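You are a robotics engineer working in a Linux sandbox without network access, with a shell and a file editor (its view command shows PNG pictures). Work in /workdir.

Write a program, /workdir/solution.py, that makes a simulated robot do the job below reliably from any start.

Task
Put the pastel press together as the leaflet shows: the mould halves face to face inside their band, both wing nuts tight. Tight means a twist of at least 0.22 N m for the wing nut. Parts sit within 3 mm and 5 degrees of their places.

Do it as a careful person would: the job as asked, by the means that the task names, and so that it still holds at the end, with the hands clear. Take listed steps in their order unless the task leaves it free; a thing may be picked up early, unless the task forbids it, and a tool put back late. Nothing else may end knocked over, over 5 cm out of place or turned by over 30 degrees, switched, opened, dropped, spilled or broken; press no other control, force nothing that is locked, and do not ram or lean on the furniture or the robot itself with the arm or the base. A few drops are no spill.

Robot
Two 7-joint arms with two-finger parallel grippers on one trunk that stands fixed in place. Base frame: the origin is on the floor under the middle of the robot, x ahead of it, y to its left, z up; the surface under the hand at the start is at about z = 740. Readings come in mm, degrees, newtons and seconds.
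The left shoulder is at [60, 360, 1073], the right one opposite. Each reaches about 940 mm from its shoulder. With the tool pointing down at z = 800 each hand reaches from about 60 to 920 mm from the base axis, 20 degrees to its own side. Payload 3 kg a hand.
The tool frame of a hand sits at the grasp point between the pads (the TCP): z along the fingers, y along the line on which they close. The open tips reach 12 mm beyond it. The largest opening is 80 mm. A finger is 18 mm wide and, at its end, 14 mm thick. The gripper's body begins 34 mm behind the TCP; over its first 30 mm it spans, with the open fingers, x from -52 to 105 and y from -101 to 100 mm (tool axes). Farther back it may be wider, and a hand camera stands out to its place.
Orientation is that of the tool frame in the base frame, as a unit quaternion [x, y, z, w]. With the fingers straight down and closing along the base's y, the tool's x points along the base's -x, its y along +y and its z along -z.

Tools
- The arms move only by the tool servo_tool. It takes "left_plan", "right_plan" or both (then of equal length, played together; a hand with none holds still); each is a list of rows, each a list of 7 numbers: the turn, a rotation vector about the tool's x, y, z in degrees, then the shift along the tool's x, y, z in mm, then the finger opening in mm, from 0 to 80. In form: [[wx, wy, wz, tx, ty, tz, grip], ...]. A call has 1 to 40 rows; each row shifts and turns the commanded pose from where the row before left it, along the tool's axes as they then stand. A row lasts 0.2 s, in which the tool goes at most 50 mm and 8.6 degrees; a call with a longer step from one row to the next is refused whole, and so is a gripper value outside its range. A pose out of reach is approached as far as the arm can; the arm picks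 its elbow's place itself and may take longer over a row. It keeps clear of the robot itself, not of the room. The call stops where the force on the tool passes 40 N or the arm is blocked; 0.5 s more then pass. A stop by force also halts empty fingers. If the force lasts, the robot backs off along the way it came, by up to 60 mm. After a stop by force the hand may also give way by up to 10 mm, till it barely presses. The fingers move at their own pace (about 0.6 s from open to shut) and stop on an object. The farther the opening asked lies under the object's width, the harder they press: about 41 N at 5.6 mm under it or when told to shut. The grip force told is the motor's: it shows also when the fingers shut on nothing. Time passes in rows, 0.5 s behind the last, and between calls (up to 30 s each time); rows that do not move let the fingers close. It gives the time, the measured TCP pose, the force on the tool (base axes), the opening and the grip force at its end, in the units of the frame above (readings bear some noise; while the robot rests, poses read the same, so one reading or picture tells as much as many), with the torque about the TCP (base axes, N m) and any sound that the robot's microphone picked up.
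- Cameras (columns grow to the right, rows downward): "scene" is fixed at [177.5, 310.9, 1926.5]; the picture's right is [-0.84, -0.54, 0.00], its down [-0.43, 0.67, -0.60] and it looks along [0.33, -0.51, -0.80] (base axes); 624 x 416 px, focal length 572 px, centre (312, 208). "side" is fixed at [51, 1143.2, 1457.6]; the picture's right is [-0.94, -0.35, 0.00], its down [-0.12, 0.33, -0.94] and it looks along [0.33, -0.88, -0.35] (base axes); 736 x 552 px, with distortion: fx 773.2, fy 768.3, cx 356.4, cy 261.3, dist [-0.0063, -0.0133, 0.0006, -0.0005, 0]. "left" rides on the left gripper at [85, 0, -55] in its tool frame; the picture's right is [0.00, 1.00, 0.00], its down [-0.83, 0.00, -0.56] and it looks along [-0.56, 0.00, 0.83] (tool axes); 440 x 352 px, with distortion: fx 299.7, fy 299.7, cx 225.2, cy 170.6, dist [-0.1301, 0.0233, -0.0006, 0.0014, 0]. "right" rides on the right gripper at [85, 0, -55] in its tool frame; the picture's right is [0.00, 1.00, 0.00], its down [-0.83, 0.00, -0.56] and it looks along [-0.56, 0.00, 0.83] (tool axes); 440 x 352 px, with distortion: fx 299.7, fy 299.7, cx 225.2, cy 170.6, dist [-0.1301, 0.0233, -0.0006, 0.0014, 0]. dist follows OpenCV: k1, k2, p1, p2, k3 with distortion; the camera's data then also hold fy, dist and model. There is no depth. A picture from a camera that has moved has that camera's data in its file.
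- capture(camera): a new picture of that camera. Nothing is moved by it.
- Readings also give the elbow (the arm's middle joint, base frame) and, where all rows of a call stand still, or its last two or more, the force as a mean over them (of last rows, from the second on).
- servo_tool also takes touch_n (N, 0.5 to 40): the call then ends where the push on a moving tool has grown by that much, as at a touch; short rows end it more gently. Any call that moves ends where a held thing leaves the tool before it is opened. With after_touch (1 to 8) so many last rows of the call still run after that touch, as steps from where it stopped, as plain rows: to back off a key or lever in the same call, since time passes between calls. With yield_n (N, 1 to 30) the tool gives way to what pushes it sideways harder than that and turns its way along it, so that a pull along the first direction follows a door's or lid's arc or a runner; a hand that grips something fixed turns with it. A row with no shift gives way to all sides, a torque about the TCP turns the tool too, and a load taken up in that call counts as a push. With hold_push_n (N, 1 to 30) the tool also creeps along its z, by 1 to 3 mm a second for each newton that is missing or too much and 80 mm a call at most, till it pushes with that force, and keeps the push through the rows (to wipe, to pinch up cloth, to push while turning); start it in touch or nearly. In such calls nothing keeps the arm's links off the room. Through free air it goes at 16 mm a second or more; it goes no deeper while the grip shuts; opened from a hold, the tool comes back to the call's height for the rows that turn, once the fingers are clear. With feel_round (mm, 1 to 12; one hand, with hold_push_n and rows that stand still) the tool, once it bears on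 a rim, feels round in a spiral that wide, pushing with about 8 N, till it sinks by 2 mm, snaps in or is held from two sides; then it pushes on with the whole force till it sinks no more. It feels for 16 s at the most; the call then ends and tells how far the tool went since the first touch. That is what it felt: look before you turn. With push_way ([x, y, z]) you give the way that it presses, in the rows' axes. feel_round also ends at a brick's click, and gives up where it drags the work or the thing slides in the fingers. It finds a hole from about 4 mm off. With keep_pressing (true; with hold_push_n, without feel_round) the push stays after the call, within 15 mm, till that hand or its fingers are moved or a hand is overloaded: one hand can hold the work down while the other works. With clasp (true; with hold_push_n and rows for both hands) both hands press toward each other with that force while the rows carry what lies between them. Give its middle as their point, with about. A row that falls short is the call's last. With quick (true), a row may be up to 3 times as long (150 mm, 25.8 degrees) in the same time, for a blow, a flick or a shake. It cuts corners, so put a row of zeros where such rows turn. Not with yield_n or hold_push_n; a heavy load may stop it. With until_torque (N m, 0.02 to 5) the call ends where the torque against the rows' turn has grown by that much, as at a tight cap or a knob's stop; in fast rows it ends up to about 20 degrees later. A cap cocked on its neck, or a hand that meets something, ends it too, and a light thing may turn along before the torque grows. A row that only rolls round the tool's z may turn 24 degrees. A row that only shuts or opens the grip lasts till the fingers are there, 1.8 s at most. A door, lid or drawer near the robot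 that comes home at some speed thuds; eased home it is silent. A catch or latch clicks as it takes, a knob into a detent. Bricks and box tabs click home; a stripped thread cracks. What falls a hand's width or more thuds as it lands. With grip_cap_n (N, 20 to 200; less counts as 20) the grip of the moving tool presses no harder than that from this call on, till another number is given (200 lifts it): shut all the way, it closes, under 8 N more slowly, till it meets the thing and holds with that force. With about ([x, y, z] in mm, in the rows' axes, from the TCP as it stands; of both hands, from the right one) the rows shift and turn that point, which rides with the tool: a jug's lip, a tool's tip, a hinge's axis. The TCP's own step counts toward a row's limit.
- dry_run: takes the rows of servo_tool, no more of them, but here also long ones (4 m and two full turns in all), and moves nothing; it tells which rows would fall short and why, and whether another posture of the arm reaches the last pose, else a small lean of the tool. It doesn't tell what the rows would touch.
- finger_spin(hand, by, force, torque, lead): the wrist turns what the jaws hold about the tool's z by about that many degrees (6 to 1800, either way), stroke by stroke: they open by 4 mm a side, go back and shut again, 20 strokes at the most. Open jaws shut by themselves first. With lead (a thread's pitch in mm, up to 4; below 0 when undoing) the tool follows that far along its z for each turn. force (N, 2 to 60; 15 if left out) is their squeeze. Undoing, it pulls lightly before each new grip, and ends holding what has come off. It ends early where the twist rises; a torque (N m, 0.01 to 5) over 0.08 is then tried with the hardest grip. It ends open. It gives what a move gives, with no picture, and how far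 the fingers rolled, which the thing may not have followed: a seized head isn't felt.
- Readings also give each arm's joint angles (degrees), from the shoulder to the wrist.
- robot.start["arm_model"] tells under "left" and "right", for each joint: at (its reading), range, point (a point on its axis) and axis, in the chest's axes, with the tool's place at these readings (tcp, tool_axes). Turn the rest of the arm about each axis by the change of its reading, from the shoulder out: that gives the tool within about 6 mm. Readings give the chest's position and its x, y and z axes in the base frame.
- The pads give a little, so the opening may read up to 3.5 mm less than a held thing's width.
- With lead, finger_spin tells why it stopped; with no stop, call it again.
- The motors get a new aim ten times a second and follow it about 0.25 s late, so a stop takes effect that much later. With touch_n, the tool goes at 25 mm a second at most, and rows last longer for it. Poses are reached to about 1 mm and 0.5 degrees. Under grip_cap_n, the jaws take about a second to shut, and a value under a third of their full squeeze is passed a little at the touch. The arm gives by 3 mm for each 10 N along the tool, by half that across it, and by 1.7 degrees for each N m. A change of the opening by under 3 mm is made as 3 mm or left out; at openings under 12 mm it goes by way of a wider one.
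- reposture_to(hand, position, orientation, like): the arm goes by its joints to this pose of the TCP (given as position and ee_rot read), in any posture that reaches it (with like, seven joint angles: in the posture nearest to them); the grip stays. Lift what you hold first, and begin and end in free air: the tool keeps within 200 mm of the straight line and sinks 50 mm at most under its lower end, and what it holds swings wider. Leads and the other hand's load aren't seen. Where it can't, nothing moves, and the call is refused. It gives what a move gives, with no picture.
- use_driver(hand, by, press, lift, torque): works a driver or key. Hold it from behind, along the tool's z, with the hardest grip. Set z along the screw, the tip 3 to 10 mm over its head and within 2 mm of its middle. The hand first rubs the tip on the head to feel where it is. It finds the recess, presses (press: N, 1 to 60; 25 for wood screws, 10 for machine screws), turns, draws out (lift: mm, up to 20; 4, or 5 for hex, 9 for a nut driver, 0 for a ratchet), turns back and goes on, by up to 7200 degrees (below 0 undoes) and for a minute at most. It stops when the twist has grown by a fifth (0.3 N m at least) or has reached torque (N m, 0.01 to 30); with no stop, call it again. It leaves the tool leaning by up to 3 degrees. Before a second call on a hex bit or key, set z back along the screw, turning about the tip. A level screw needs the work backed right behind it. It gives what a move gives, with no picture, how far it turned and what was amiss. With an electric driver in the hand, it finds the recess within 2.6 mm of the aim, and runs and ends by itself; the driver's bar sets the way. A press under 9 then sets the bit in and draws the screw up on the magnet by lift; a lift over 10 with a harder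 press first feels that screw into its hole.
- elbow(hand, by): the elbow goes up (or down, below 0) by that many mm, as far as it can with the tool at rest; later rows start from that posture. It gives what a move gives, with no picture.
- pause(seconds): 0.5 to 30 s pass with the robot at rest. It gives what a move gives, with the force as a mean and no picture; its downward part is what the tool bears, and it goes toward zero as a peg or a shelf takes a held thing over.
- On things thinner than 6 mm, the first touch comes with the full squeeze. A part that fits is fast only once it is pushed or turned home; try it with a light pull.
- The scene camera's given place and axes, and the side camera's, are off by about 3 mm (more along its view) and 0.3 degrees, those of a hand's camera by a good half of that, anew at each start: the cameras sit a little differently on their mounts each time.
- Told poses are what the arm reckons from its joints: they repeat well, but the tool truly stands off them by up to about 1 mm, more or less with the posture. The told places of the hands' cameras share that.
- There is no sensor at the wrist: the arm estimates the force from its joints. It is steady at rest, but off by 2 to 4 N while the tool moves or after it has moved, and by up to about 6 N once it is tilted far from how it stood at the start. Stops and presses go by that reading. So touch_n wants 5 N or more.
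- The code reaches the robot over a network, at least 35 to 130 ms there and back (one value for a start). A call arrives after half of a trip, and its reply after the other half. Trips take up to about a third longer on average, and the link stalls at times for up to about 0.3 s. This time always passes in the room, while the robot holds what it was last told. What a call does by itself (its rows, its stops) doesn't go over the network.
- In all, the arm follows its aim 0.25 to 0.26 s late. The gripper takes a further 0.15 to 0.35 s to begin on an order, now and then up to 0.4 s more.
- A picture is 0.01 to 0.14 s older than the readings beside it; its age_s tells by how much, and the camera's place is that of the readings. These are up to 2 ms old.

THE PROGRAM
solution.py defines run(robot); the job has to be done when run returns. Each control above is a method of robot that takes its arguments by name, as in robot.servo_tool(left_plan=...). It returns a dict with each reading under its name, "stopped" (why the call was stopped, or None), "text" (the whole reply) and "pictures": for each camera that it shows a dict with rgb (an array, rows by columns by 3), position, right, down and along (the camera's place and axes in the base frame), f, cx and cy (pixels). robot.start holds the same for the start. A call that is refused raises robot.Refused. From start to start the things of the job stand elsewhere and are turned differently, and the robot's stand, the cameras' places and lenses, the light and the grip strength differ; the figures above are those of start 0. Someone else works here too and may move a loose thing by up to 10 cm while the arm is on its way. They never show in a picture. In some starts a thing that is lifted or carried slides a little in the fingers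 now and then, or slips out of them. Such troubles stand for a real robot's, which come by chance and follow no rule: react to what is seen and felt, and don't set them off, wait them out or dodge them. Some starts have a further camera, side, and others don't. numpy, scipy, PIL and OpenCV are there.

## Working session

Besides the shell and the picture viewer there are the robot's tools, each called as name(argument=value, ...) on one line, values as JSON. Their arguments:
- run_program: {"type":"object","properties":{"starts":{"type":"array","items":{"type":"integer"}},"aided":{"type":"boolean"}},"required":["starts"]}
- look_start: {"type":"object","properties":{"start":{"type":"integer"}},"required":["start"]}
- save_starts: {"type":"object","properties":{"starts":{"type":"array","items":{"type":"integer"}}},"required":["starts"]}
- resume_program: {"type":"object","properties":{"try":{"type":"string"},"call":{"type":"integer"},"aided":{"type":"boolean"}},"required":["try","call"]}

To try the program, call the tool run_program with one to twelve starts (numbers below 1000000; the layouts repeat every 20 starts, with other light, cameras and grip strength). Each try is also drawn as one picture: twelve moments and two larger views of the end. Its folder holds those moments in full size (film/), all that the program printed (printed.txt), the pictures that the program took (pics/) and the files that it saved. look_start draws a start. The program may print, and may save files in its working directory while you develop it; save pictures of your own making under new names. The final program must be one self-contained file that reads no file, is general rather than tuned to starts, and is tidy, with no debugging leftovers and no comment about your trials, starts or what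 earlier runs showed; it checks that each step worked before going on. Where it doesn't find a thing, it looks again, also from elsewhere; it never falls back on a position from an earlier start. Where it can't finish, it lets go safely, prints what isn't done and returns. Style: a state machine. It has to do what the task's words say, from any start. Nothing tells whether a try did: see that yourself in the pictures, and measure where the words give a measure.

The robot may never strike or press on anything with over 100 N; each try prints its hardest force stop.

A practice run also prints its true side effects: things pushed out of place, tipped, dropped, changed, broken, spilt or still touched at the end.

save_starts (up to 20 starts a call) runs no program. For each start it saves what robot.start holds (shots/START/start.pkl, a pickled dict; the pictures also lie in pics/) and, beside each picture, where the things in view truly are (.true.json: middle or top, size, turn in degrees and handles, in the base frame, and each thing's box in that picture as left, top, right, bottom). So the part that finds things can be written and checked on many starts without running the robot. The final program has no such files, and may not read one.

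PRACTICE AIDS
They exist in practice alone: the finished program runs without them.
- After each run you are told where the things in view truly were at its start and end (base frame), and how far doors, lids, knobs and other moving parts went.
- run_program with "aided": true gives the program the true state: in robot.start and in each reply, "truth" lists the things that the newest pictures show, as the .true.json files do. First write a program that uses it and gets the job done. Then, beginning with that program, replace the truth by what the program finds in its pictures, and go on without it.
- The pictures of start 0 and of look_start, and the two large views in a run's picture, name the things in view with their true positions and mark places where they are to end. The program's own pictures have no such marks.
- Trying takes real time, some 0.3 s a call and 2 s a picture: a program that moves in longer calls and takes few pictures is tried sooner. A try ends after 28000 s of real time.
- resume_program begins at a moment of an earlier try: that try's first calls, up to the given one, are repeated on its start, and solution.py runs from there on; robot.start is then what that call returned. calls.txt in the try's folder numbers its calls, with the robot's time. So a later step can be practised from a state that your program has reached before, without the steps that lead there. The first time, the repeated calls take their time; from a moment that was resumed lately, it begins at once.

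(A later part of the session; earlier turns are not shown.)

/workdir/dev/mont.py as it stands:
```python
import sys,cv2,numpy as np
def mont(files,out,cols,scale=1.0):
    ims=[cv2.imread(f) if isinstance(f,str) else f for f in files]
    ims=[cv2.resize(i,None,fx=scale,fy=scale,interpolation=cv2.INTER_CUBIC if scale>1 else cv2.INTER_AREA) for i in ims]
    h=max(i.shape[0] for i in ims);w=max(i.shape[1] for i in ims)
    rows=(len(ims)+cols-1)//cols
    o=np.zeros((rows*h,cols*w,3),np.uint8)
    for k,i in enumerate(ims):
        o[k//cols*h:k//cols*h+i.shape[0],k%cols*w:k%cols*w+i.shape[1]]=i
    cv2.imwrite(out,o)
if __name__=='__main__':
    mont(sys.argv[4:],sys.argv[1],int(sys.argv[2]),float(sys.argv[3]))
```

View /workdir/runs/002_start3/pics/000_scene.png

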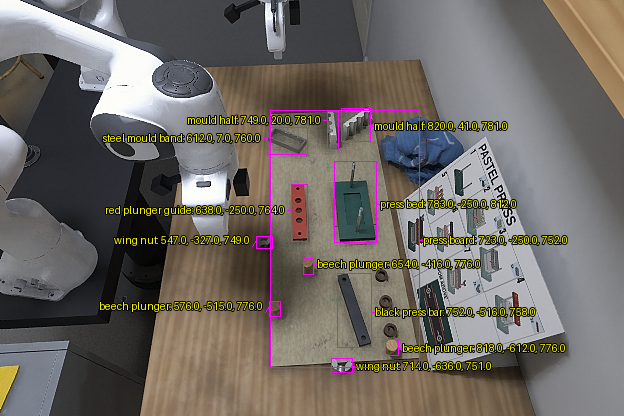

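```bash
cd /workdir; grep -h -o '{"name": "[a-z ]*leaflet[^}]*}' shots/*/pics/*.true.json | sort | uniq | head -3; cat > dev/lib0.py <<'E'
import numpy as np, cv2, json, pickle
from scipy.spatial.transform import Rotation as Rot
def down(yaw=0.0, pitch=0.0, roll=0.0):
    """tool pointing down; yaw about base z; pitch>0 points the fingers forward (+x at yaw 0)"""
    R0=np.array([[-1,0,0],[0,1,0],[0,0,-1.0]])
    return Rot.from_euler('z',yaw,degrees=True).as_matrix()@Rot.from_euler('y',-pitch,degrees=True).as_matrix()@Rot.from_euler('x',roll,degrees=True).as_matrix()@R0
class Arm:
    def __init__(s,robot,side):
        s.robot=robot;s.side=side;s.take(robot.start);s.grip=80
    def take(s,r):
        s.r=r;s.p=np.array(r[s.side+'_position'],float);s.R=Rot.from_quat(r[s.side+'_ee_rot']).as_matrix()
        s.f=np.array(r[s.side+'_ft_force']);s.gap=r[s.side+'_finger_gap']
    def rows(s,p,R,step=40,astep=8,p0=None,R0=None):
        p0=s.p if p0 is None else p0;R0=s.R if R0 is None else R0
        p=np.array(p,float);w=Rot.from_matrix(R0.T@R).as_rotvec()
        n=int(max(1,np.ceil(np.linalg.norm(p-p0)/step),np.ceil(np.degrees(np.linalg.norm(w))/astep)))
        out=[];Rk=R0
        for k in range(n):
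            out.append([*np.degrees(w/n),*(Rk.T@(p-p0)/n),s.grip]);Rk=Rk@Rot.from_rotvec(w/n).as_matrix()
        return [[float(v) for v in r] for r in out]
    def servo(s,rows,**k):
        r=s.robot.servo_tool(**{s.side+'_plan':rows},**k);s.take(r);return r
    def go(s,p,R=None,step=40,astep=8,grip=None,**k):
        if grip is not None:s.grip=grip
        R=s.R if R is None else R
        rows=s.rows(p,R,step,astep)
        for i in range(0,len(rows),40):
            r=s.servo(rows[i:i+40],**k)
            if r['stopped']:break
        print(s.side,'go',np.round(p,1),'->',s.p,'rot err %.2f'%np.degrees(Rot.from_matrix(s.R.T@R).magnitude()),'f',s.f,'gap',s.gap,r['stopped'],r[s.side+'_joint angles'])
        return r
    def cam_to(s,c,R):
        return s.go(np.array(c)-R@np.array([85,0,-55.]),R)
def save(name,pic,extra=None):
    cv2.imwrite(name+'.png',pic['rgb'][...,::-1]);pickle.dump((pic,extra),open(name+'.pkl','wb'))
E
cat > dev/ex1.py <<'E'
def run(robot):
    L=Arm(robot,'left');A=Arm(robot,'right')
    L.go([450,250,1050])
    r=A.go([600,-500,1050])
    print(r.keys()); print(r['text']); print(r.get('pictures',{}).keys())
    # leaflet
    for i,(c,pitch) in enumerate([([700,-500,1060],15),([770,-600,1030],15),([770,-400,1030],15),([740,-600,950],15),([740,-400,950],15)]):
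        A.cam_to(c,down(0,pitch))
        r=robot.capture(camera='right');save(f'leaf{i}',r['pictures']['right'])
    print(r.keys()); print(r['text'])
    print(r.get('truth'))
E
cat dev/lib0.py dev/ex1.py > solution.py
```

```text
{"name": "press leaflet", "centre": [941.0, -400.0, 873.0], "size": [420.0, 193.0, 265.0], "yaw": -90.0, "tilt": 0, "foot_top_z": [740.0, 1005.0], "box": [-13, 235, 50, 328]}
{"name": "press leaflet", "centre": [941.0, -400.0, 873.0], "size": [420.0, 193.0, 265.0], "yaw": -90.0, "tilt": 0, "foot_top_z": [740.0, 1005.0], "box": [199, 97, 229, 239]}
{"name": "press leaflet", "centre": [941.0, -400.0, 873.0], "size": [420.0, 193.0, 265.0], "yaw": -90.0, "tilt": 0, "foot_top_z": [740.0, 1005.0], "box": [405, 40, 744, 290]}
```

run_program(starts=[0], aided=true)

```text
start 0: the program ran to its end; ended at 14 s after 12 calls; force stops 0; side effects: none; picture: runs/003_start0/film.png
truly, at the start (base frame, mm): mould half middle [743.0, -75.0, 781.0], turned 90.0 degrees; mould half middle [715.0, 11.0, 781.0], turned -16.0 degrees; steel mould band middle [564.0, -45.0, 760.0], turned 175.0 degrees; red plunger guide middle [588.0, -300.0, 764.0], turned -90.0 degrees; beech plunger middle [643.0, -353.0, 776.0], turned -161.0 degrees; beech plunger middle [617.0, -661.0, 776.0], turned 65.0 degrees; beech plunger middle [615.0, -560.0, 776.0], turned 37.0 degrees; black press bar middle [683.0, -555.0, 758.0], turned -90.0 degrees; wing nut middle [575.0, -453.0, 760.0], turned -179.0 degrees; wing nut middle [737.0, -664.0, 760.0], turned 19.0 degrees; press board middle [673.0, -300.0, 752.0], turned -90.0 degrees; press bed middle [733.0, -300.0, 812.0], turned -90.0 degrees
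truly, at the end (base frame, mm): mould half middle [743.0, -75.0, 781.0], turned 90.0 degrees; mould half middle [715.0, 11.0, 781.0], turned -16.0 degrees; steel mould band middle [564.0, -45.0, 760.0], turned 175.0 degrees; red plunger guide middle [588.0, -300.0, 764.0], turned -90.0 degrees; beech plunger middle [643.0, -353.0, 776.0], turned -161.0 degrees; beech plunger middle [617.0, -661.0, 776.0], turned 65.0 degrees; beech plunger middle [615.0, -560.0, 776.0], turned 37.0 degrees; black press bar middle [683.0, -555.0, 758.0], turned -90.0 degrees; wing nut middle [575.0, -453.0, 760.0], turned -179.0 degrees; wing nut middle [737.0, -664.0, 760.0], turned 19.0 degrees; press leaflet middle [941.0, -500.0, 873.0], turned -90.0 degrees; press bed middle [733.0, -300.0, 812.0], turned -90.0 degrees; press board middle [673.0, -300.0, 752.0], turned -90.0 degrees; blue painting t-shirt middle [953.0, -122.0, 784.0], its own corners (two of the hem, then the upper outer ends) [[1047.0, -114.0, 744.0], [943.0, -140.0, 742.0], [1034.0, 7.0, 752.0], [1022.0, -182.0, 741.0]], the middle of its top edge [843.0, -90.0, 745.0], 12% lying open
3 -1.3] gap 80.1 None [-19.5, 52.3, 2.6, 65.4, 3.7, 48.3, -20.9]
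right go [ 836.3 -400.   918.9] -> [ 836.4 -401.3  918.7] rot err 0.26 f [ 1.5  1.9 -3.1] gap 80.1 None [-3.8, 43.1, 0.9, 81.7, 0.0, 40.2, -3.0]
dict_keys(['stopped', 'text', 'taken', 'truth', 'pictures'])
taken
[{'name': 'mould half', 'centre': [743.0, -75.0, 781.0], 'size': [98.0, 22.0, 60.0], 'yaw': 90.0, 'tilt': 0, 'foot_top_z': [751.0, 811.0]}, {'name': 'mould half', 'centre': [715.0, 11.0, 781.0], 'size': [98.0, 22.0, 60.0], 'yaw': -16.0, 'tilt': 0, 'foot_top_z': [751.0, 811.0]}, {'name': 'steel mould band', 'centre': [564.0, -45.0, 760.0], 'size': [109.0, 47.0, 18.0], 'yaw': 175.0, 'tilt': 0, 'foot_top_z': [751.0, 769.0]}, {'name': 'red plunger guide', 'centre': [588.0, -300.0, 764.0], 'size': [168.0, 36.0, 10.0], 'yaw': -90.0, 'tilt': 0, 'foot_top_z': [759.0, 769.0]}, {'name': 'beech plunger', 'centre': [643.0, -353.0, 776.0], 'size': [24.0, 24.0, 51.0], 'yaw': -161.0, 'tilt': 0, 'foot_top_z': [751.0, 802.0]}, {'name': 'beech plunger', 'centre': [617.0, -661.0, 776.0], 'size': [24.0, 24.0, 51.0], 'yaw': 65.0, 'tilt': 0, 'foot_top_z': [751.0, 802.0]}, {'name': 'beech plunger', 'centre': [615.0, -560.0, 776.0], 'size': [24.0, 24.0, 51.0], 'yaw': 37.0, 'tilt': 0, 'foot_top_z': [751.0, 802.0]}, {'name': 'black press bar', 'centre': [683.0, -555.0, 758.0], 'size': [168.0, 26.0, 14.0], 'yaw': -90.0, 'tilt': 0, 'foot_top_z': [751.0, 765.0]}, {'name': 'wing nut', 'centre': [575.0, -453.0, 760.0], 'size': [44.0, 18.0, 23.0], 'yaw': -179.0, 'tilt': 90, 'foot_top_z': [751.0, 769.0]}, {'name': 'wing nut', 'centre': [737.0, -664.0, 760.0], 'size': [44.0, 18.0, 23.0], 'yaw': 19.0, 'tilt': 90, 'foot_top_z': [751.0, 769.0]}, {'name': 'press leaflet', 'centre': [941.0, -500.0, 873.0], 'size': [420.0, 193.0, 265.0], 'yaw': -90.0, 'tilt': 0, 'foot_top_z': [740.0, 1005.0]}, {'name':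 'press bed', 'centre': [733.0, -300.0, 812.0], 'size': [180.0, 90.0, 122.0], 'yaw': -90.0, 'tilt': 0, 'foot_top_z': [751.0, 873.0]}, {'name': 'press board', 'centre': [673.0, -300.0, 752.0], 'size': [760.0, 320.0, 25.0], 'yaw': -90.0, 'tilt': 0, 'foot_top_z': [740.0, 765.0]}, {'name': 'blue painting t-shirt', 'centre': [953.0, -122.0, 784.0], 'corners': [[869.0, -22.0, 742.0], [890.0, -198.0, 801.0], [1043.0, -193.0, 743.0], [1018.0, 25.0, 747.0]], 'top_z': 884.0, 'own_corners': [[1047.0, -114.0, 744.0], [943.0, -140.0, 742.0], [1034.0, 7.0, 752.0], [1022.0, -182.0, 741.0]], 'lies_open': 0.12, 'neck': [843.0, -90.0, 745.0]}]
```

```bash
cd /workdir; ls -R runs/003_start0; cat runs/003_start0/calls.txt; cut -c1-400 runs/003_start0/printed.txt; python3 dev/mont.py tmp/m1.png 2 2 runs/003_start0/leaf{0,1,2,3}.png
```

```text
runs/003_start0:
calls.txt
film
film.png
leaf0.pkl
leaf0.png
leaf1.pkl
leaf1.png
leaf2.pkl
leaf2.png
leaf3.pkl
leaf3.png
leaf4.pkl
leaf4.png
pics
printed.txt
solution.py

runs/003_start0/film:
00_0s.png
01_0s.png
02_6s.png
03_6s.png
04_6s.png
05_6s.png
06_12s.png
07_12s.png
08_12s.png
09_12s.png
10_14s.png
11_14s.png

runs/003_start0/pics:
000_left.json
000_left.png
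000_right.json
000_right.png
000_scene.json
000_scene.png
000_side.json
000_side.png
005_right.json
005_right.png
007_right.json
007_right.png
009_right.json
009_right.png
012_right.json
012_right.png
014_right.json
014_right.png
1 2.2 s servo_tool
2 4.4 s servo_tool
3 6.1 s servo_tool
4 6.2 s capture
5 8.4 s servo_tool
6 8.5 s capture
7 10.1 s servo_tool
8 10.2 s capture
9 12.0 s servo_tool
10 12.1 s capture
11 13.8 s servo_tool
12 13.9 s capture
left go [ 450  250 1050] -> [ 450.3  250.  1050. ] rot err 0.28 f [ 2.2 -0.5  1.2] gap 80.1 None [23.3, -23.8, -7.3, 146.4, -3.3, 57.1, 18.4]
right go [ 600 -500 1050] -> [ 599.6 -500.5 1050.6] rot err 0.00 f [ 2.7  1.4 -3.6] gap 80.1 None [-16.0, 2.8, 1.5, 118.2, -0.1, 59.0, -14.6]
dict_keys(['stopped', 'text', 'clock', 'left_position', 'left_ee_rot', 'left_ft_force', 'left_ft_torque', 'left_finger_gap', 'left_grasp_force', 'left_joint angles', 'left_elbow', 'right_position', 'right_ee_rot', 'right_ft_force', 'right_ft_torque', 'right_finger_gap', 'right_grasp_force', 'right_joint angles', 'right_elbow', "right joints allow a turn about the tool's z of", 'chest position', 'c
clock: 4.4
left_position: [450.7, 249.5, 1049.9]
left_ee_rot: [-0.001, 1.0, 0.0, 0.0]
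left_ft_force: [1.8, -0.2, 0.9]
left_ft_torque: [0.07, 0.15, -0.02]
left_finger_gap: 80.1
left_grasp_force: 0.0
left_joint angles: [23.3, -23.6, -7.2, 146.2, -3.4, 57.2, 18.6]
left_elbow: [16.9, 389.9, 1395.0]
right_position: [599.6, -500.5, 1050.6]
right_ee_rot: [-0.001, 1.0, 0.0, 0.0]
right_ft_force: [2.7, 1.4, -3.6]
right_ft_torque: [-0.18, 0.33, -0.02]
right_finger_gap: 80.1
right_grasp_force: 0.1
right_joint angles: [-16.0, 2.8, 1.5, 118.2, -0.1, 59.0, -14.6]
right_elbow: [153.9, -385.0, 1385.0]
right joints allow a turn about the tool's z of: [130.0, -190.0]
chest position: [0.0, -0.0, 1073.0]
chest axes: [[1.0, 0.0, -0.0001], [0.0, 1.0, 0.0], [0.0001, 0.0, 1.0]]
dict_keys([])
right go [ 796.3 -500.  1028.9] -> [ 795.8 -500.3 1028.6] rot err 0.18 f [ 0.7  1.4 -3.4] gap 80.1 None [-13.4, 30.4, 2.7, 86.1, 1.8, 48.9, -12.2]
right go [ 866.3 -600.   998.9] -> [ 867.2 -599.6  998.7] rot err 0.31 f [ 2.3  2.3 -1.3] gap 80.1 None [-18.4, 58.5, 2.3, 42.4, 3.0, 64.7, -18.4]
right go [ 866.3 -400.   998.9] -> [ 865.6 -399.9  999.1] rot err 0.37 f [ 1.1  1.8 -1.9] gap 80.1 None [-3.9, 44.6, 1.5, 66.9, -0.7, 53.6, -2.5]
right go [ 836.3 -600.   918.9] -> [ 838.3 -599.4  916.8] rot err 0.64 f [ 2.3  2.3 -1.3] gap 80.1 None [-19.5, 52.3, 2.6, 65.4, 3.7, 48.3, -20.9]
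right go [ 836.3 -400.   918.9] -> [ 836.4 -401.3  918.7] rot err 0.26 f [ 1.5  1.9 -3.1] gap 80.1 None [-3.8, 43.1, 0.9, 81.7, 0.0, 40.2, -3.0]
dict_keys(['stopped', 'text', 'taken', 'truth', 'pictures'])
taken
[{'name': 'mould half', 'centre': [743.0, -75.0, 781.0], 'size': [98.0, 22.0, 60.0], 'yaw': 90.0, 'tilt': 0, 'foot_top_z': [751.0, 811.0]}, {'name': 'mould half', 'centre': [715.0, 11.0, 781.0], 'size': [98.0, 22.0, 60.0], 'yaw': -16.0, 'tilt': 0, 'foot_top_z': [751.0, 811.0]}, {'name': 'steel mould band', 'centre': [564.0, -45.0, 760.0], 'size': [109.0, 47.0, 18.0], 'yaw': 175.0, 'tilt': 0, 'foot
```

View /workdir/runs/003_start0/film.png

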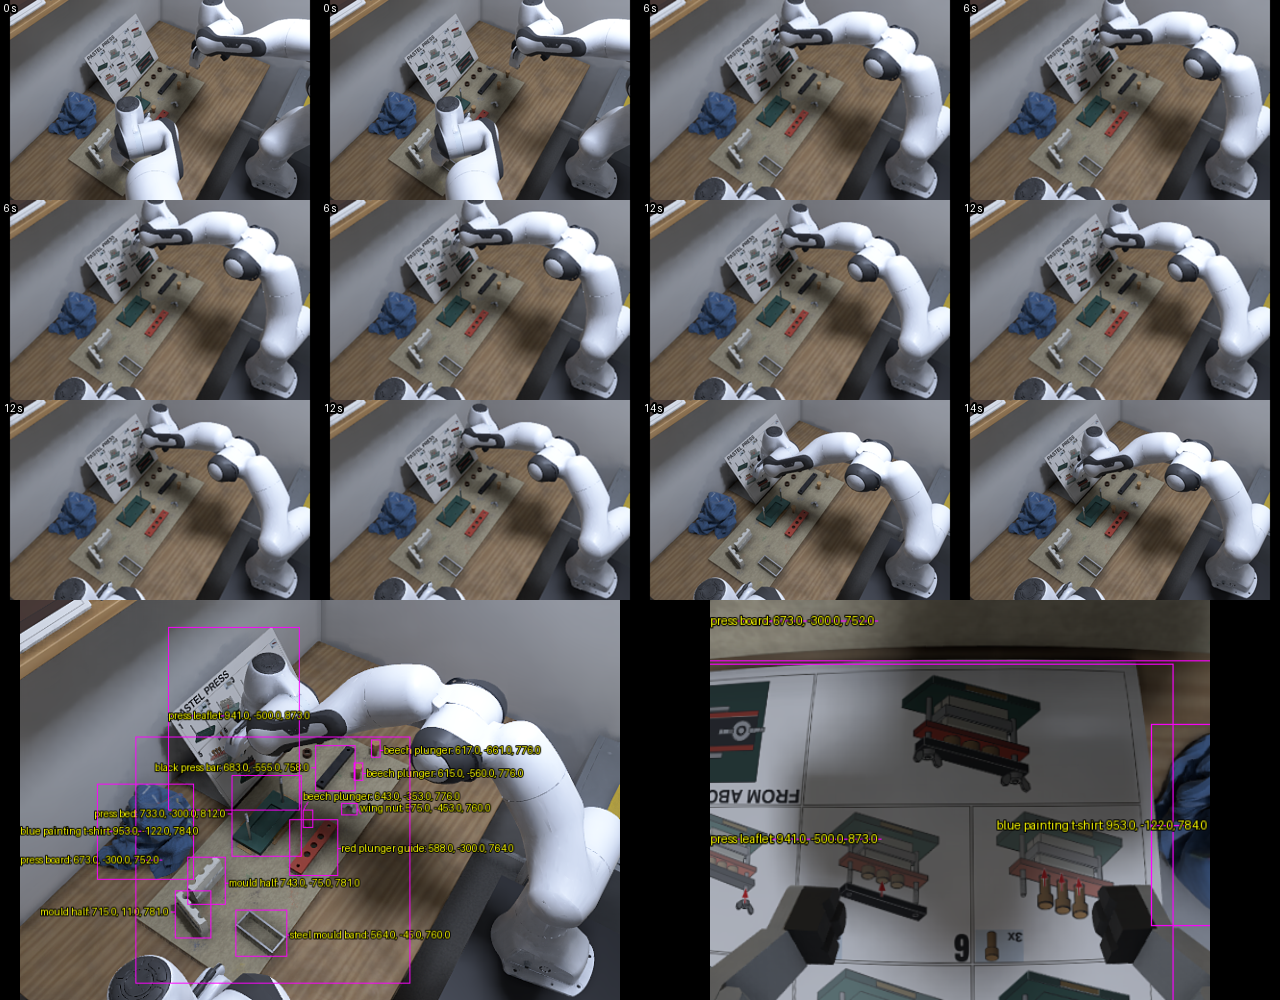

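```bash
cd /workdir; python3 -c "
import cv2,sys
sys.path.insert(0,'dev')
from mont import mont
mont([cv2.imread(f'runs/003_start0/leaf{i}.png')[::-1,::-1] for i in (2,1,4,3)],'tmp/m1.png',2,2)"
```

```text
(no output)
```

View /workdir/tmp/m1.png

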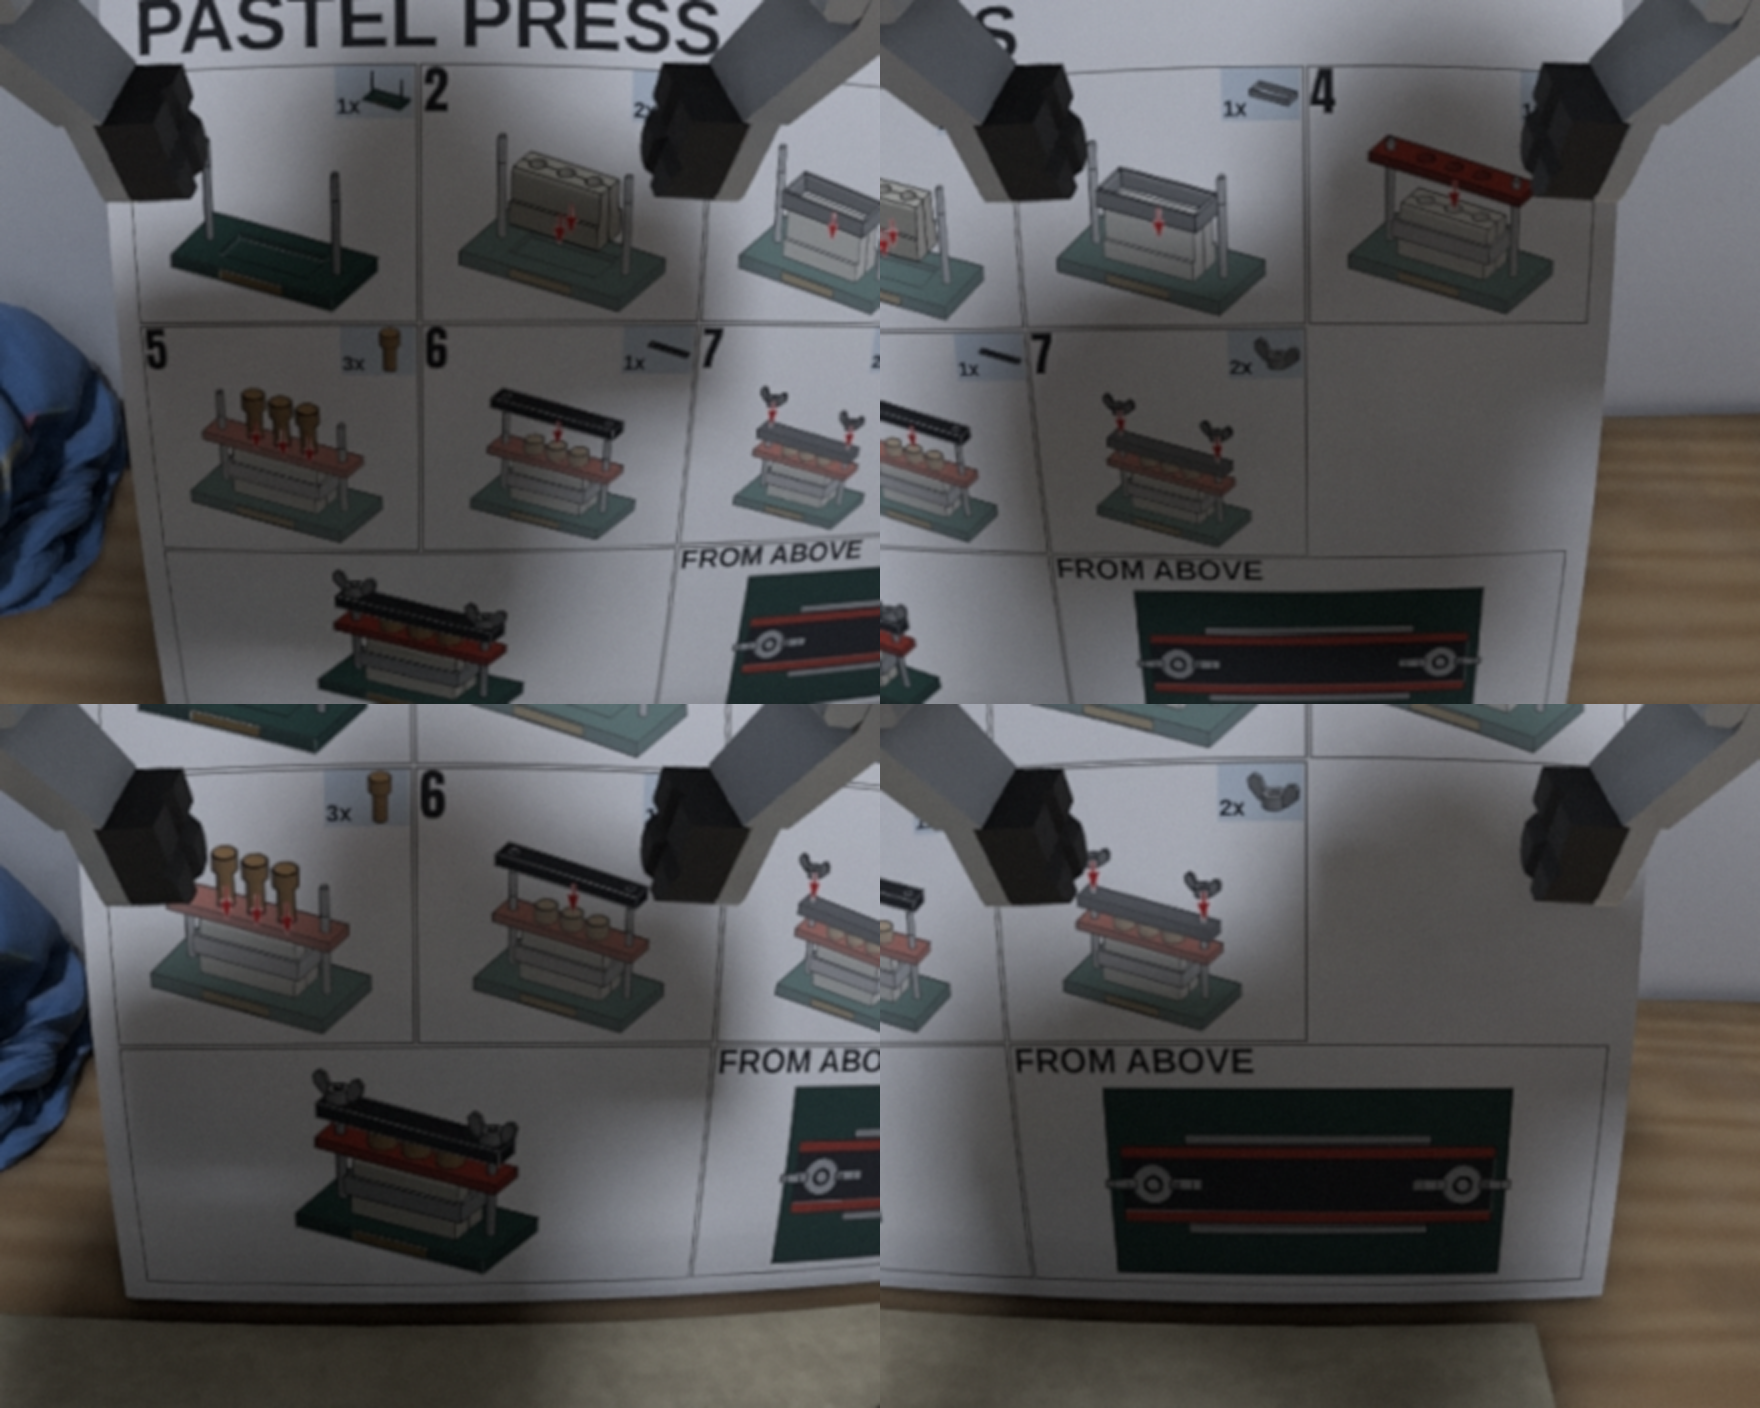

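```bash
cd /workdir; cat > dev/ex2.py <<'E'
def view(robot,A,name,t,dist,yaw,pitch):
    R=down(yaw,pitch);al=R@np.array([-0.563,0,0.8265])
    dn=R@np.array([-0.8265,0,-0.563])
    c=np.array(t)-dist*al+dn*dist*0.12
    p=c-R@np.array([85,0,-55.])
    if np.linalg.norm((p-A.p)[:2])>60 :
        A.go([*A.p[:2],max(A.p[2],930)]);A.go([*p[:2],max(p[2],930)],R)
    A.go(p,R)
    robot.pause(seconds=0.5)
    r=robot.capture(camera=A.side);save(name,r['pictures'][A.side],r['truth'])
def run(robot):
    L=Arm(robot,'left');A=Arm(robot,'right')
    A.go([450,-500,1050])
    view(robot,L,'half_a',[743,-75,790],170,0,0)
    view(robot,L,'half_b',[743,-75,790],170,0,-25)
    view(robot,L,'half_c',[730,-30,790],190,-90,0)
    view(robot,L,'half_d',[715,11,790],170,-110,10)
    view(robot,L,'half_e',[715,11,790],170,-16,0)
    view(robot,L,'half_f',[715,11,790],190,60,10)
    view(robot,L,'half_g',[743,-75,790],190,-180,-5)
    view(robot,L,'band_a',[564,-45,760],150,0,-30)
    view(robot,L,'band_b',[564,-45,760],150,-90,0)
    view(robot,L,'band_c',[564,-45,760],150,0,0)
    L.go([564,-45,1000],down());L.go([450,250,1050])
    view(robot,A,'bed_a',[733,-300,790],260,0,-25)
    view(robot,A,'bed_b',[733,-300,810],220,0,10)
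    view(robot,A,'bed_c',[733,-300,810],230,90,0)
    view(robot,A,'stud_a',[733,-368,860],130,0,10)
    view(robot,A,'guide_a',[588,-300,765],170,0,-30)
    view(robot,A,'guide_b',[588,-300,765],170,0,20)
    view(robot,A,'plung_a',[615,-560,785],150,0,20)
    view(robot,A,'plung_b',[617,-661,785],150,-20,35)
    view(robot,A,'bar_a',[683,-555,765],190,0,-30)
    view(robot,A,'nut_a',[575,-453,760],130,0,-30)
    view(robot,A,'nut_b',[575,-453,760],140,90,15)
    view(robot,A,'nut_c',[575,-453,760],140,0,15)
    view(robot,A,'ring_a',[790,-560,760],200,0,-10)
E
cat dev/lib0.py dev/ex2.py > solution.py
```

```text
(no output)
```

run_program(starts=[0], aided=true)

```text
start 0: the program ran to its end; ended at 117 s after 96 calls; force stops 0; side effects: none; picture: runs/004_start0/film.png
truly, at the start (base frame, mm): mould half middle [743.0, -75.0, 781.0], turned 90.0 degrees; mould half middle [715.0, 11.0, 781.0], turned -16.0 degrees; steel mould band middle [564.0, -45.0, 760.0], turned 175.0 degrees; red plunger guide middle [588.0, -300.0, 764.0], turned -90.0 degrees; beech plunger middle [643.0, -353.0, 776.0], turned -161.0 degrees; beech plunger middle [617.0, -661.0, 776.0], turned 65.0 degrees; beech plunger middle [615.0, -560.0, 776.0], turned 37.0 degrees; black press bar middle [683.0, -555.0, 758.0], turned -90.0 degrees; wing nut middle [575.0, -453.0, 760.0], turned -179.0 degrees; wing nut middle [737.0, -664.0, 760.0], turned 19.0 degrees; press board middle [673.0, -300.0, 752.0], turned -90.0 degrees; press bed middle [733.0, -300.0, 812.0], turned -90.0 degrees
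truly, at the end (base frame, mm): mould half middle [743.0, -75.0, 781.0], turned 90.0 degrees; mould half middle [715.0, 11.0, 781.0], turned -16.0 degrees; steel mould band middle [564.0, -45.0, 760.0], turned 175.0 degrees; red plunger guide middle [588.0, -300.0, 764.0], turned -90.0 degrees; beech plunger middle [643.0, -353.0, 776.0], turned -161.0 degrees; beech plunger middle [617.0, -661.0, 776.0], turned 65.0 degrees; beech plunger middle [615.0, -560.0, 776.0], turned 37.0 degrees; black press bar middle [683.0, -555.0, 758.0], turned -90.0 degrees; wing nut middle [575.0, -453.0, 760.0], turned -179.0 degrees; wing nut middle [737.0, -664.0, 760.0], turned 19.0 degrees; press leaflet middle [941.0, -500.0, 873.0], turned -90.0 degrees; press bed middle [733.0, -300.0, 812.0], turned -90.0 degrees; press board middle [673.0, -300.0, 752.0], turned -90.0 degrees; packing board middle [653.0, -578.0, 484.0], turned 0.0 degrees
299.7  930. ] -> [ 559.8 -300.2  929.5] rot err 0.00 f [ 2.5  2.4 -0.7] gap 80.1 None [0.6, 1.1, 5.2, 149.0, -10.6, 10.4, 15.5]
right go [ 602.4 -560.   930. ] -> [ 603.  -560.   929.9] rot err 0.38 f [ 2.1  4.3 -1.4] gap 80.1 None [-20.1, 11.4, 0.7, 133.2, 22.9, 17.5, -40.4]
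right go [ 602.4 -560.   864.6] -> [ 601.4 -559.7  864.5] rot err 0.33 f [ 1.1  2.9 -1.1] gap 80.1 None [-22.4, 20.2, 4.4, 132.6, 28.4, 9.4, -45.6]
right go [ 601.4 -559.7  930. ] -> [ 601.9 -559.7  929. ] rot err 0.16 f [ 2.6  2.7 -1.3] gap 80.1 None [-18.5, 11.3, -0.9, 133.5, 21.4, 17.5, -38.5]
right go [ 586.2 -649.8  930. ] -> [ 586.9 -650.3  931. ] rot err 0.20 f [ 1.6  2.1 -1.3] gap 80.1 None [-41.3, 16.7, 20.2, 131.4, 58.1, -4.0, -63.1]
right go [ 586.2 -649.8  858.7] -> [ 586.1 -648.8  858.5] rot err 0.21 f [ 1.1  1.8 -0.4] gap 80.1 None [-63.1, 34.5, 44.2, 128.9, 55.4, -20.0, -70.7]
right go [ 586.1 -648.8  930. ] -> [ 586.  -649.9  929.6] rot err 0.26 f [ 2.   1.9 -1.1] gap 80.1 None [-41.1, 16.6, 20.1, 131.4, 59.2, -4.0, -63.5]
right go [ 737.7 -555.   930. ] -> [ 732.5 -557.2  929.8] rot err 2.75 f [ 2.3 -0.4  0.4] gap 80.1 None [-8.4, 65.8, -16.3, 33.9, 6.0, 107.5, -17.5]
right go [ 737.7 -555.   866. ] -> [ 731.6 -555.7  907.9] rot err 1.52 f [1.  1.6 1.1] gap 80.1 None [-9.8, 70.9, -15.0, 27.5, 6.0, 109.8, -17.0]
right go [ 731.6 -555.7  930. ] -> [ 729.6 -555.2  930.1] rot err 0.22 f [ 3.6  0.  -1.6] gap 80.1 None [-10.2, 70.9, -15.2, 24.2, 6.0, 112.9, -17.1]
right go [ 627. -453.  930.] -> [ 629.  -454.1  929.9] rot err 0.49 f [ 2.1 -0.7 -1.9] gap 80.1 None [-1.1, 32.2, -8.2, 91.8, -0.6, 86.0, -8.9]
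right go [ 627.  -453.   800.7] -> [ 626.6 -452.3  801.6] rot err 0.47 f [ 2.5 -1.1 -0.5] gap 80.1 None [-2.1, 43.5, -7.0, 93.3, 0.7, 73.2, -9.3]
right go [ 575.  -451.8  833. ] -> [ 574.9 -451.   832.9] rot err 0.15 f [1.9 1.1 0.1] gap 80.1 None [-33.8, 22.3, 20.7, 130.1, 12.4, 33.0, -114.8]
right go [ 576.2 -453.   833. ] -> [ 575.7 -453.7  832.1] rot err 0.17 f [2.  3.1 0. ] gap 80.1 None [-4.9, 19.3, -2.1, 140.5, 25.4, 5.9, -31.6]
right go [ 575.7 -453.7  930. ] -> [ 575.9 -453.9  930.3] rot err 0.00 f [ 2.2  4.  -1.9] gap 80.1 None [2.7, 4.4, -12.5, 142.0, 10.6, 19.2, -19.1]
right go [ 803.9 -560.   930. ] -> [ 799.9 -558.   927.9] rot err 0.13 f [ 0.8  2.  -0.5] gap 80.1 None [-10.0, 64.8, -11.9, 36.0, 8.1, 89.2, -16.8]
right go [ 803.9 -560.   883.3] -> [ 804.3 -559.8  885.4] rot err 0.13 f [ 1.3  0.3 -1.1] gap 80.1 None [-10.8, 70.8, -11.3, 31.2, 8.1, 88.0, -16.4]
```

```bash
cd /workdir; d=runs/004_start0; python3 dev/mont.py tmp/m1.png 2 2 $d/half_{a,b,c,d}.png;  python3 dev/mont.py tmp/m2.png 2 2 $d/half_{e,f,g}.png $d/band_a.png; grep "left go" $d/printed.txt | cut -c1-200
```

```text
left go [ 513.9  -37.2 1000.6] -> [ 513.8  -37.3 1000.6] rot err 0.11 f [0.6 0.4 0.2] gap 80.1 None [37.1, 13.4, 4.3, 111.7, -1.2, 54.8, 42.1]
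left go [749.2 -75.  930. ] -> [738.1 -72.6 932.3] rot err 0.11 f [ 1.5 -0.5  0.4] gap 80.1 None [32.1, 69.8, 1.6, 27.3, -1.5, 82.9, 32.9]
left go [749.2 -75.  887. ] -> [739.4 -72.1 921.7] rot err 0.11 f [2.6 0.1 0.1] gap 80.1 None [32.0, 70.0, 1.6, 28.4, -1.5, 81.6, 32.8]
left go [789.6 -75.  875.3] -> [739.4 -72.2 921.4] rot err 25.00 f [1.8 0.  0. ] gap 80.1 None [32.0, 70.1, 1.6, 28.4, -1.5, 81.6, 32.8]
left go [730.  -26.9 904.9] -> [729.9 -27.3 903.5] rot err 0.23 f [ 1.9 -0.1  0.4] gap 80.1 None [22.8, 54.0, 12.2, 61.0, -10.7, 66.1, -55.8]
left go [718.7  21.1 886.6] -> [719.1  21.4 888.1] rot err 0.28 f [ 0.5 -0.7  0.4] gap 80.1 None [10.2, 47.6, 20.7, 78.0, -6.5, 55.5, -82.0]
left go [720.9   9.3 887. ] -> [721.5   9.4 886.5] rot err 0.36 f [ 0.9 -0.2  0.1] gap 80.1 None [28.4, 47.9, -0.7, 73.7, 0.8, 58.4, 11.6]
left go [703.5  -8.9 902.6] -> [702.3  -9.  902.3] rot err 0.19 f [ 0.5  1.  -0.3] gap 80.1 None [45.3, 46.8, -18.6, 76.2, 4.1, 58.8, 90.1]
left go [702.3  -9.  930. ] -> [702.4  -8.9 930.7] rot err 0.38 f [1.7 0.3 0.9] gap 80.1 None [45.4, 44.9, -18.9, 75.0, 3.5, 62.1, 89.8]
left go [736.1 -75.  930. ] -> [716.5 -38.7 930. ] rot err 70.34 f [ 2.3 -0.8  0.8] gap 80.1 None [67.4, 87.6, -95.6, 58.0, 85.5, 94.4, 118.9]
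left go [736.1 -75.  904.7] -> [716.5 -37.2 930.1] rot err 70.34 f [2.7 0.6 1.4] gap 80.1 None [67.5, 87.6, -95.6, 58.2, 85.4, 94.4, 118.8]
left go [716.5 -37.2 930.1] -> [716.5 -37.2 930. ] rot err 0.00 f [2.7 0.6 1.3] gap 80.1 None [67.5, 87.6, -95.6, 58.2, 85.4, 94.4, 118.8]
left go [616.9 -45.  930. ] -> [616.7 -44.7 929.9] rot err 0.23 f [ 3.4 -0.9  1. ] gap 80.1 None [60.2, 76.5, -77.8, 50.1, 78.5, 118.6, 13.4]
left go [616.9 -45.  820.8] -> [616.7 -45.7 820.9] rot err 0.17 f [ 1.8 -1.3  1.4] gap 80.1 None [60.1, 84.7, -74.4, 50.6, 81.8, 111.1, 12.0]
left go [564.  -60.4 839.1] -> [563.9 -60.3 839.8] rot err 0.36 f [ 1.3 -0.6 -0.1] gap 80.1 None [97.3, 80.3, -79.5, 97.1, 81.6, 78.6, -88.3]
left go [579.4 -45.  839.1] -> [579.3 -44.6 838.5] rot err 0.26 f [ 0.9 -0.5 -0.6] gap 80.1 None [95.6, 83.4, -81.6, 96.4, 84.3, 80.9, 0.4]
left go [ 564  -45 1000] -> [564.9 -45.  999.7] rot err 0.20 f [ 1.7 -0.6 -0.2] gap 80.1 None [98.5, 74.0, -94.4, 95.7, 73.6, 92.5, 1.9]
left go [ 450  250 1050] -> [ 449.7  249.8 1050.1] rot err 0.32 f [ 0.6 -1.6  1.2] gap 80.1 None [113.4, 72.9, -115.9, 140.6, 59.4, 92.1, -31.8]
```

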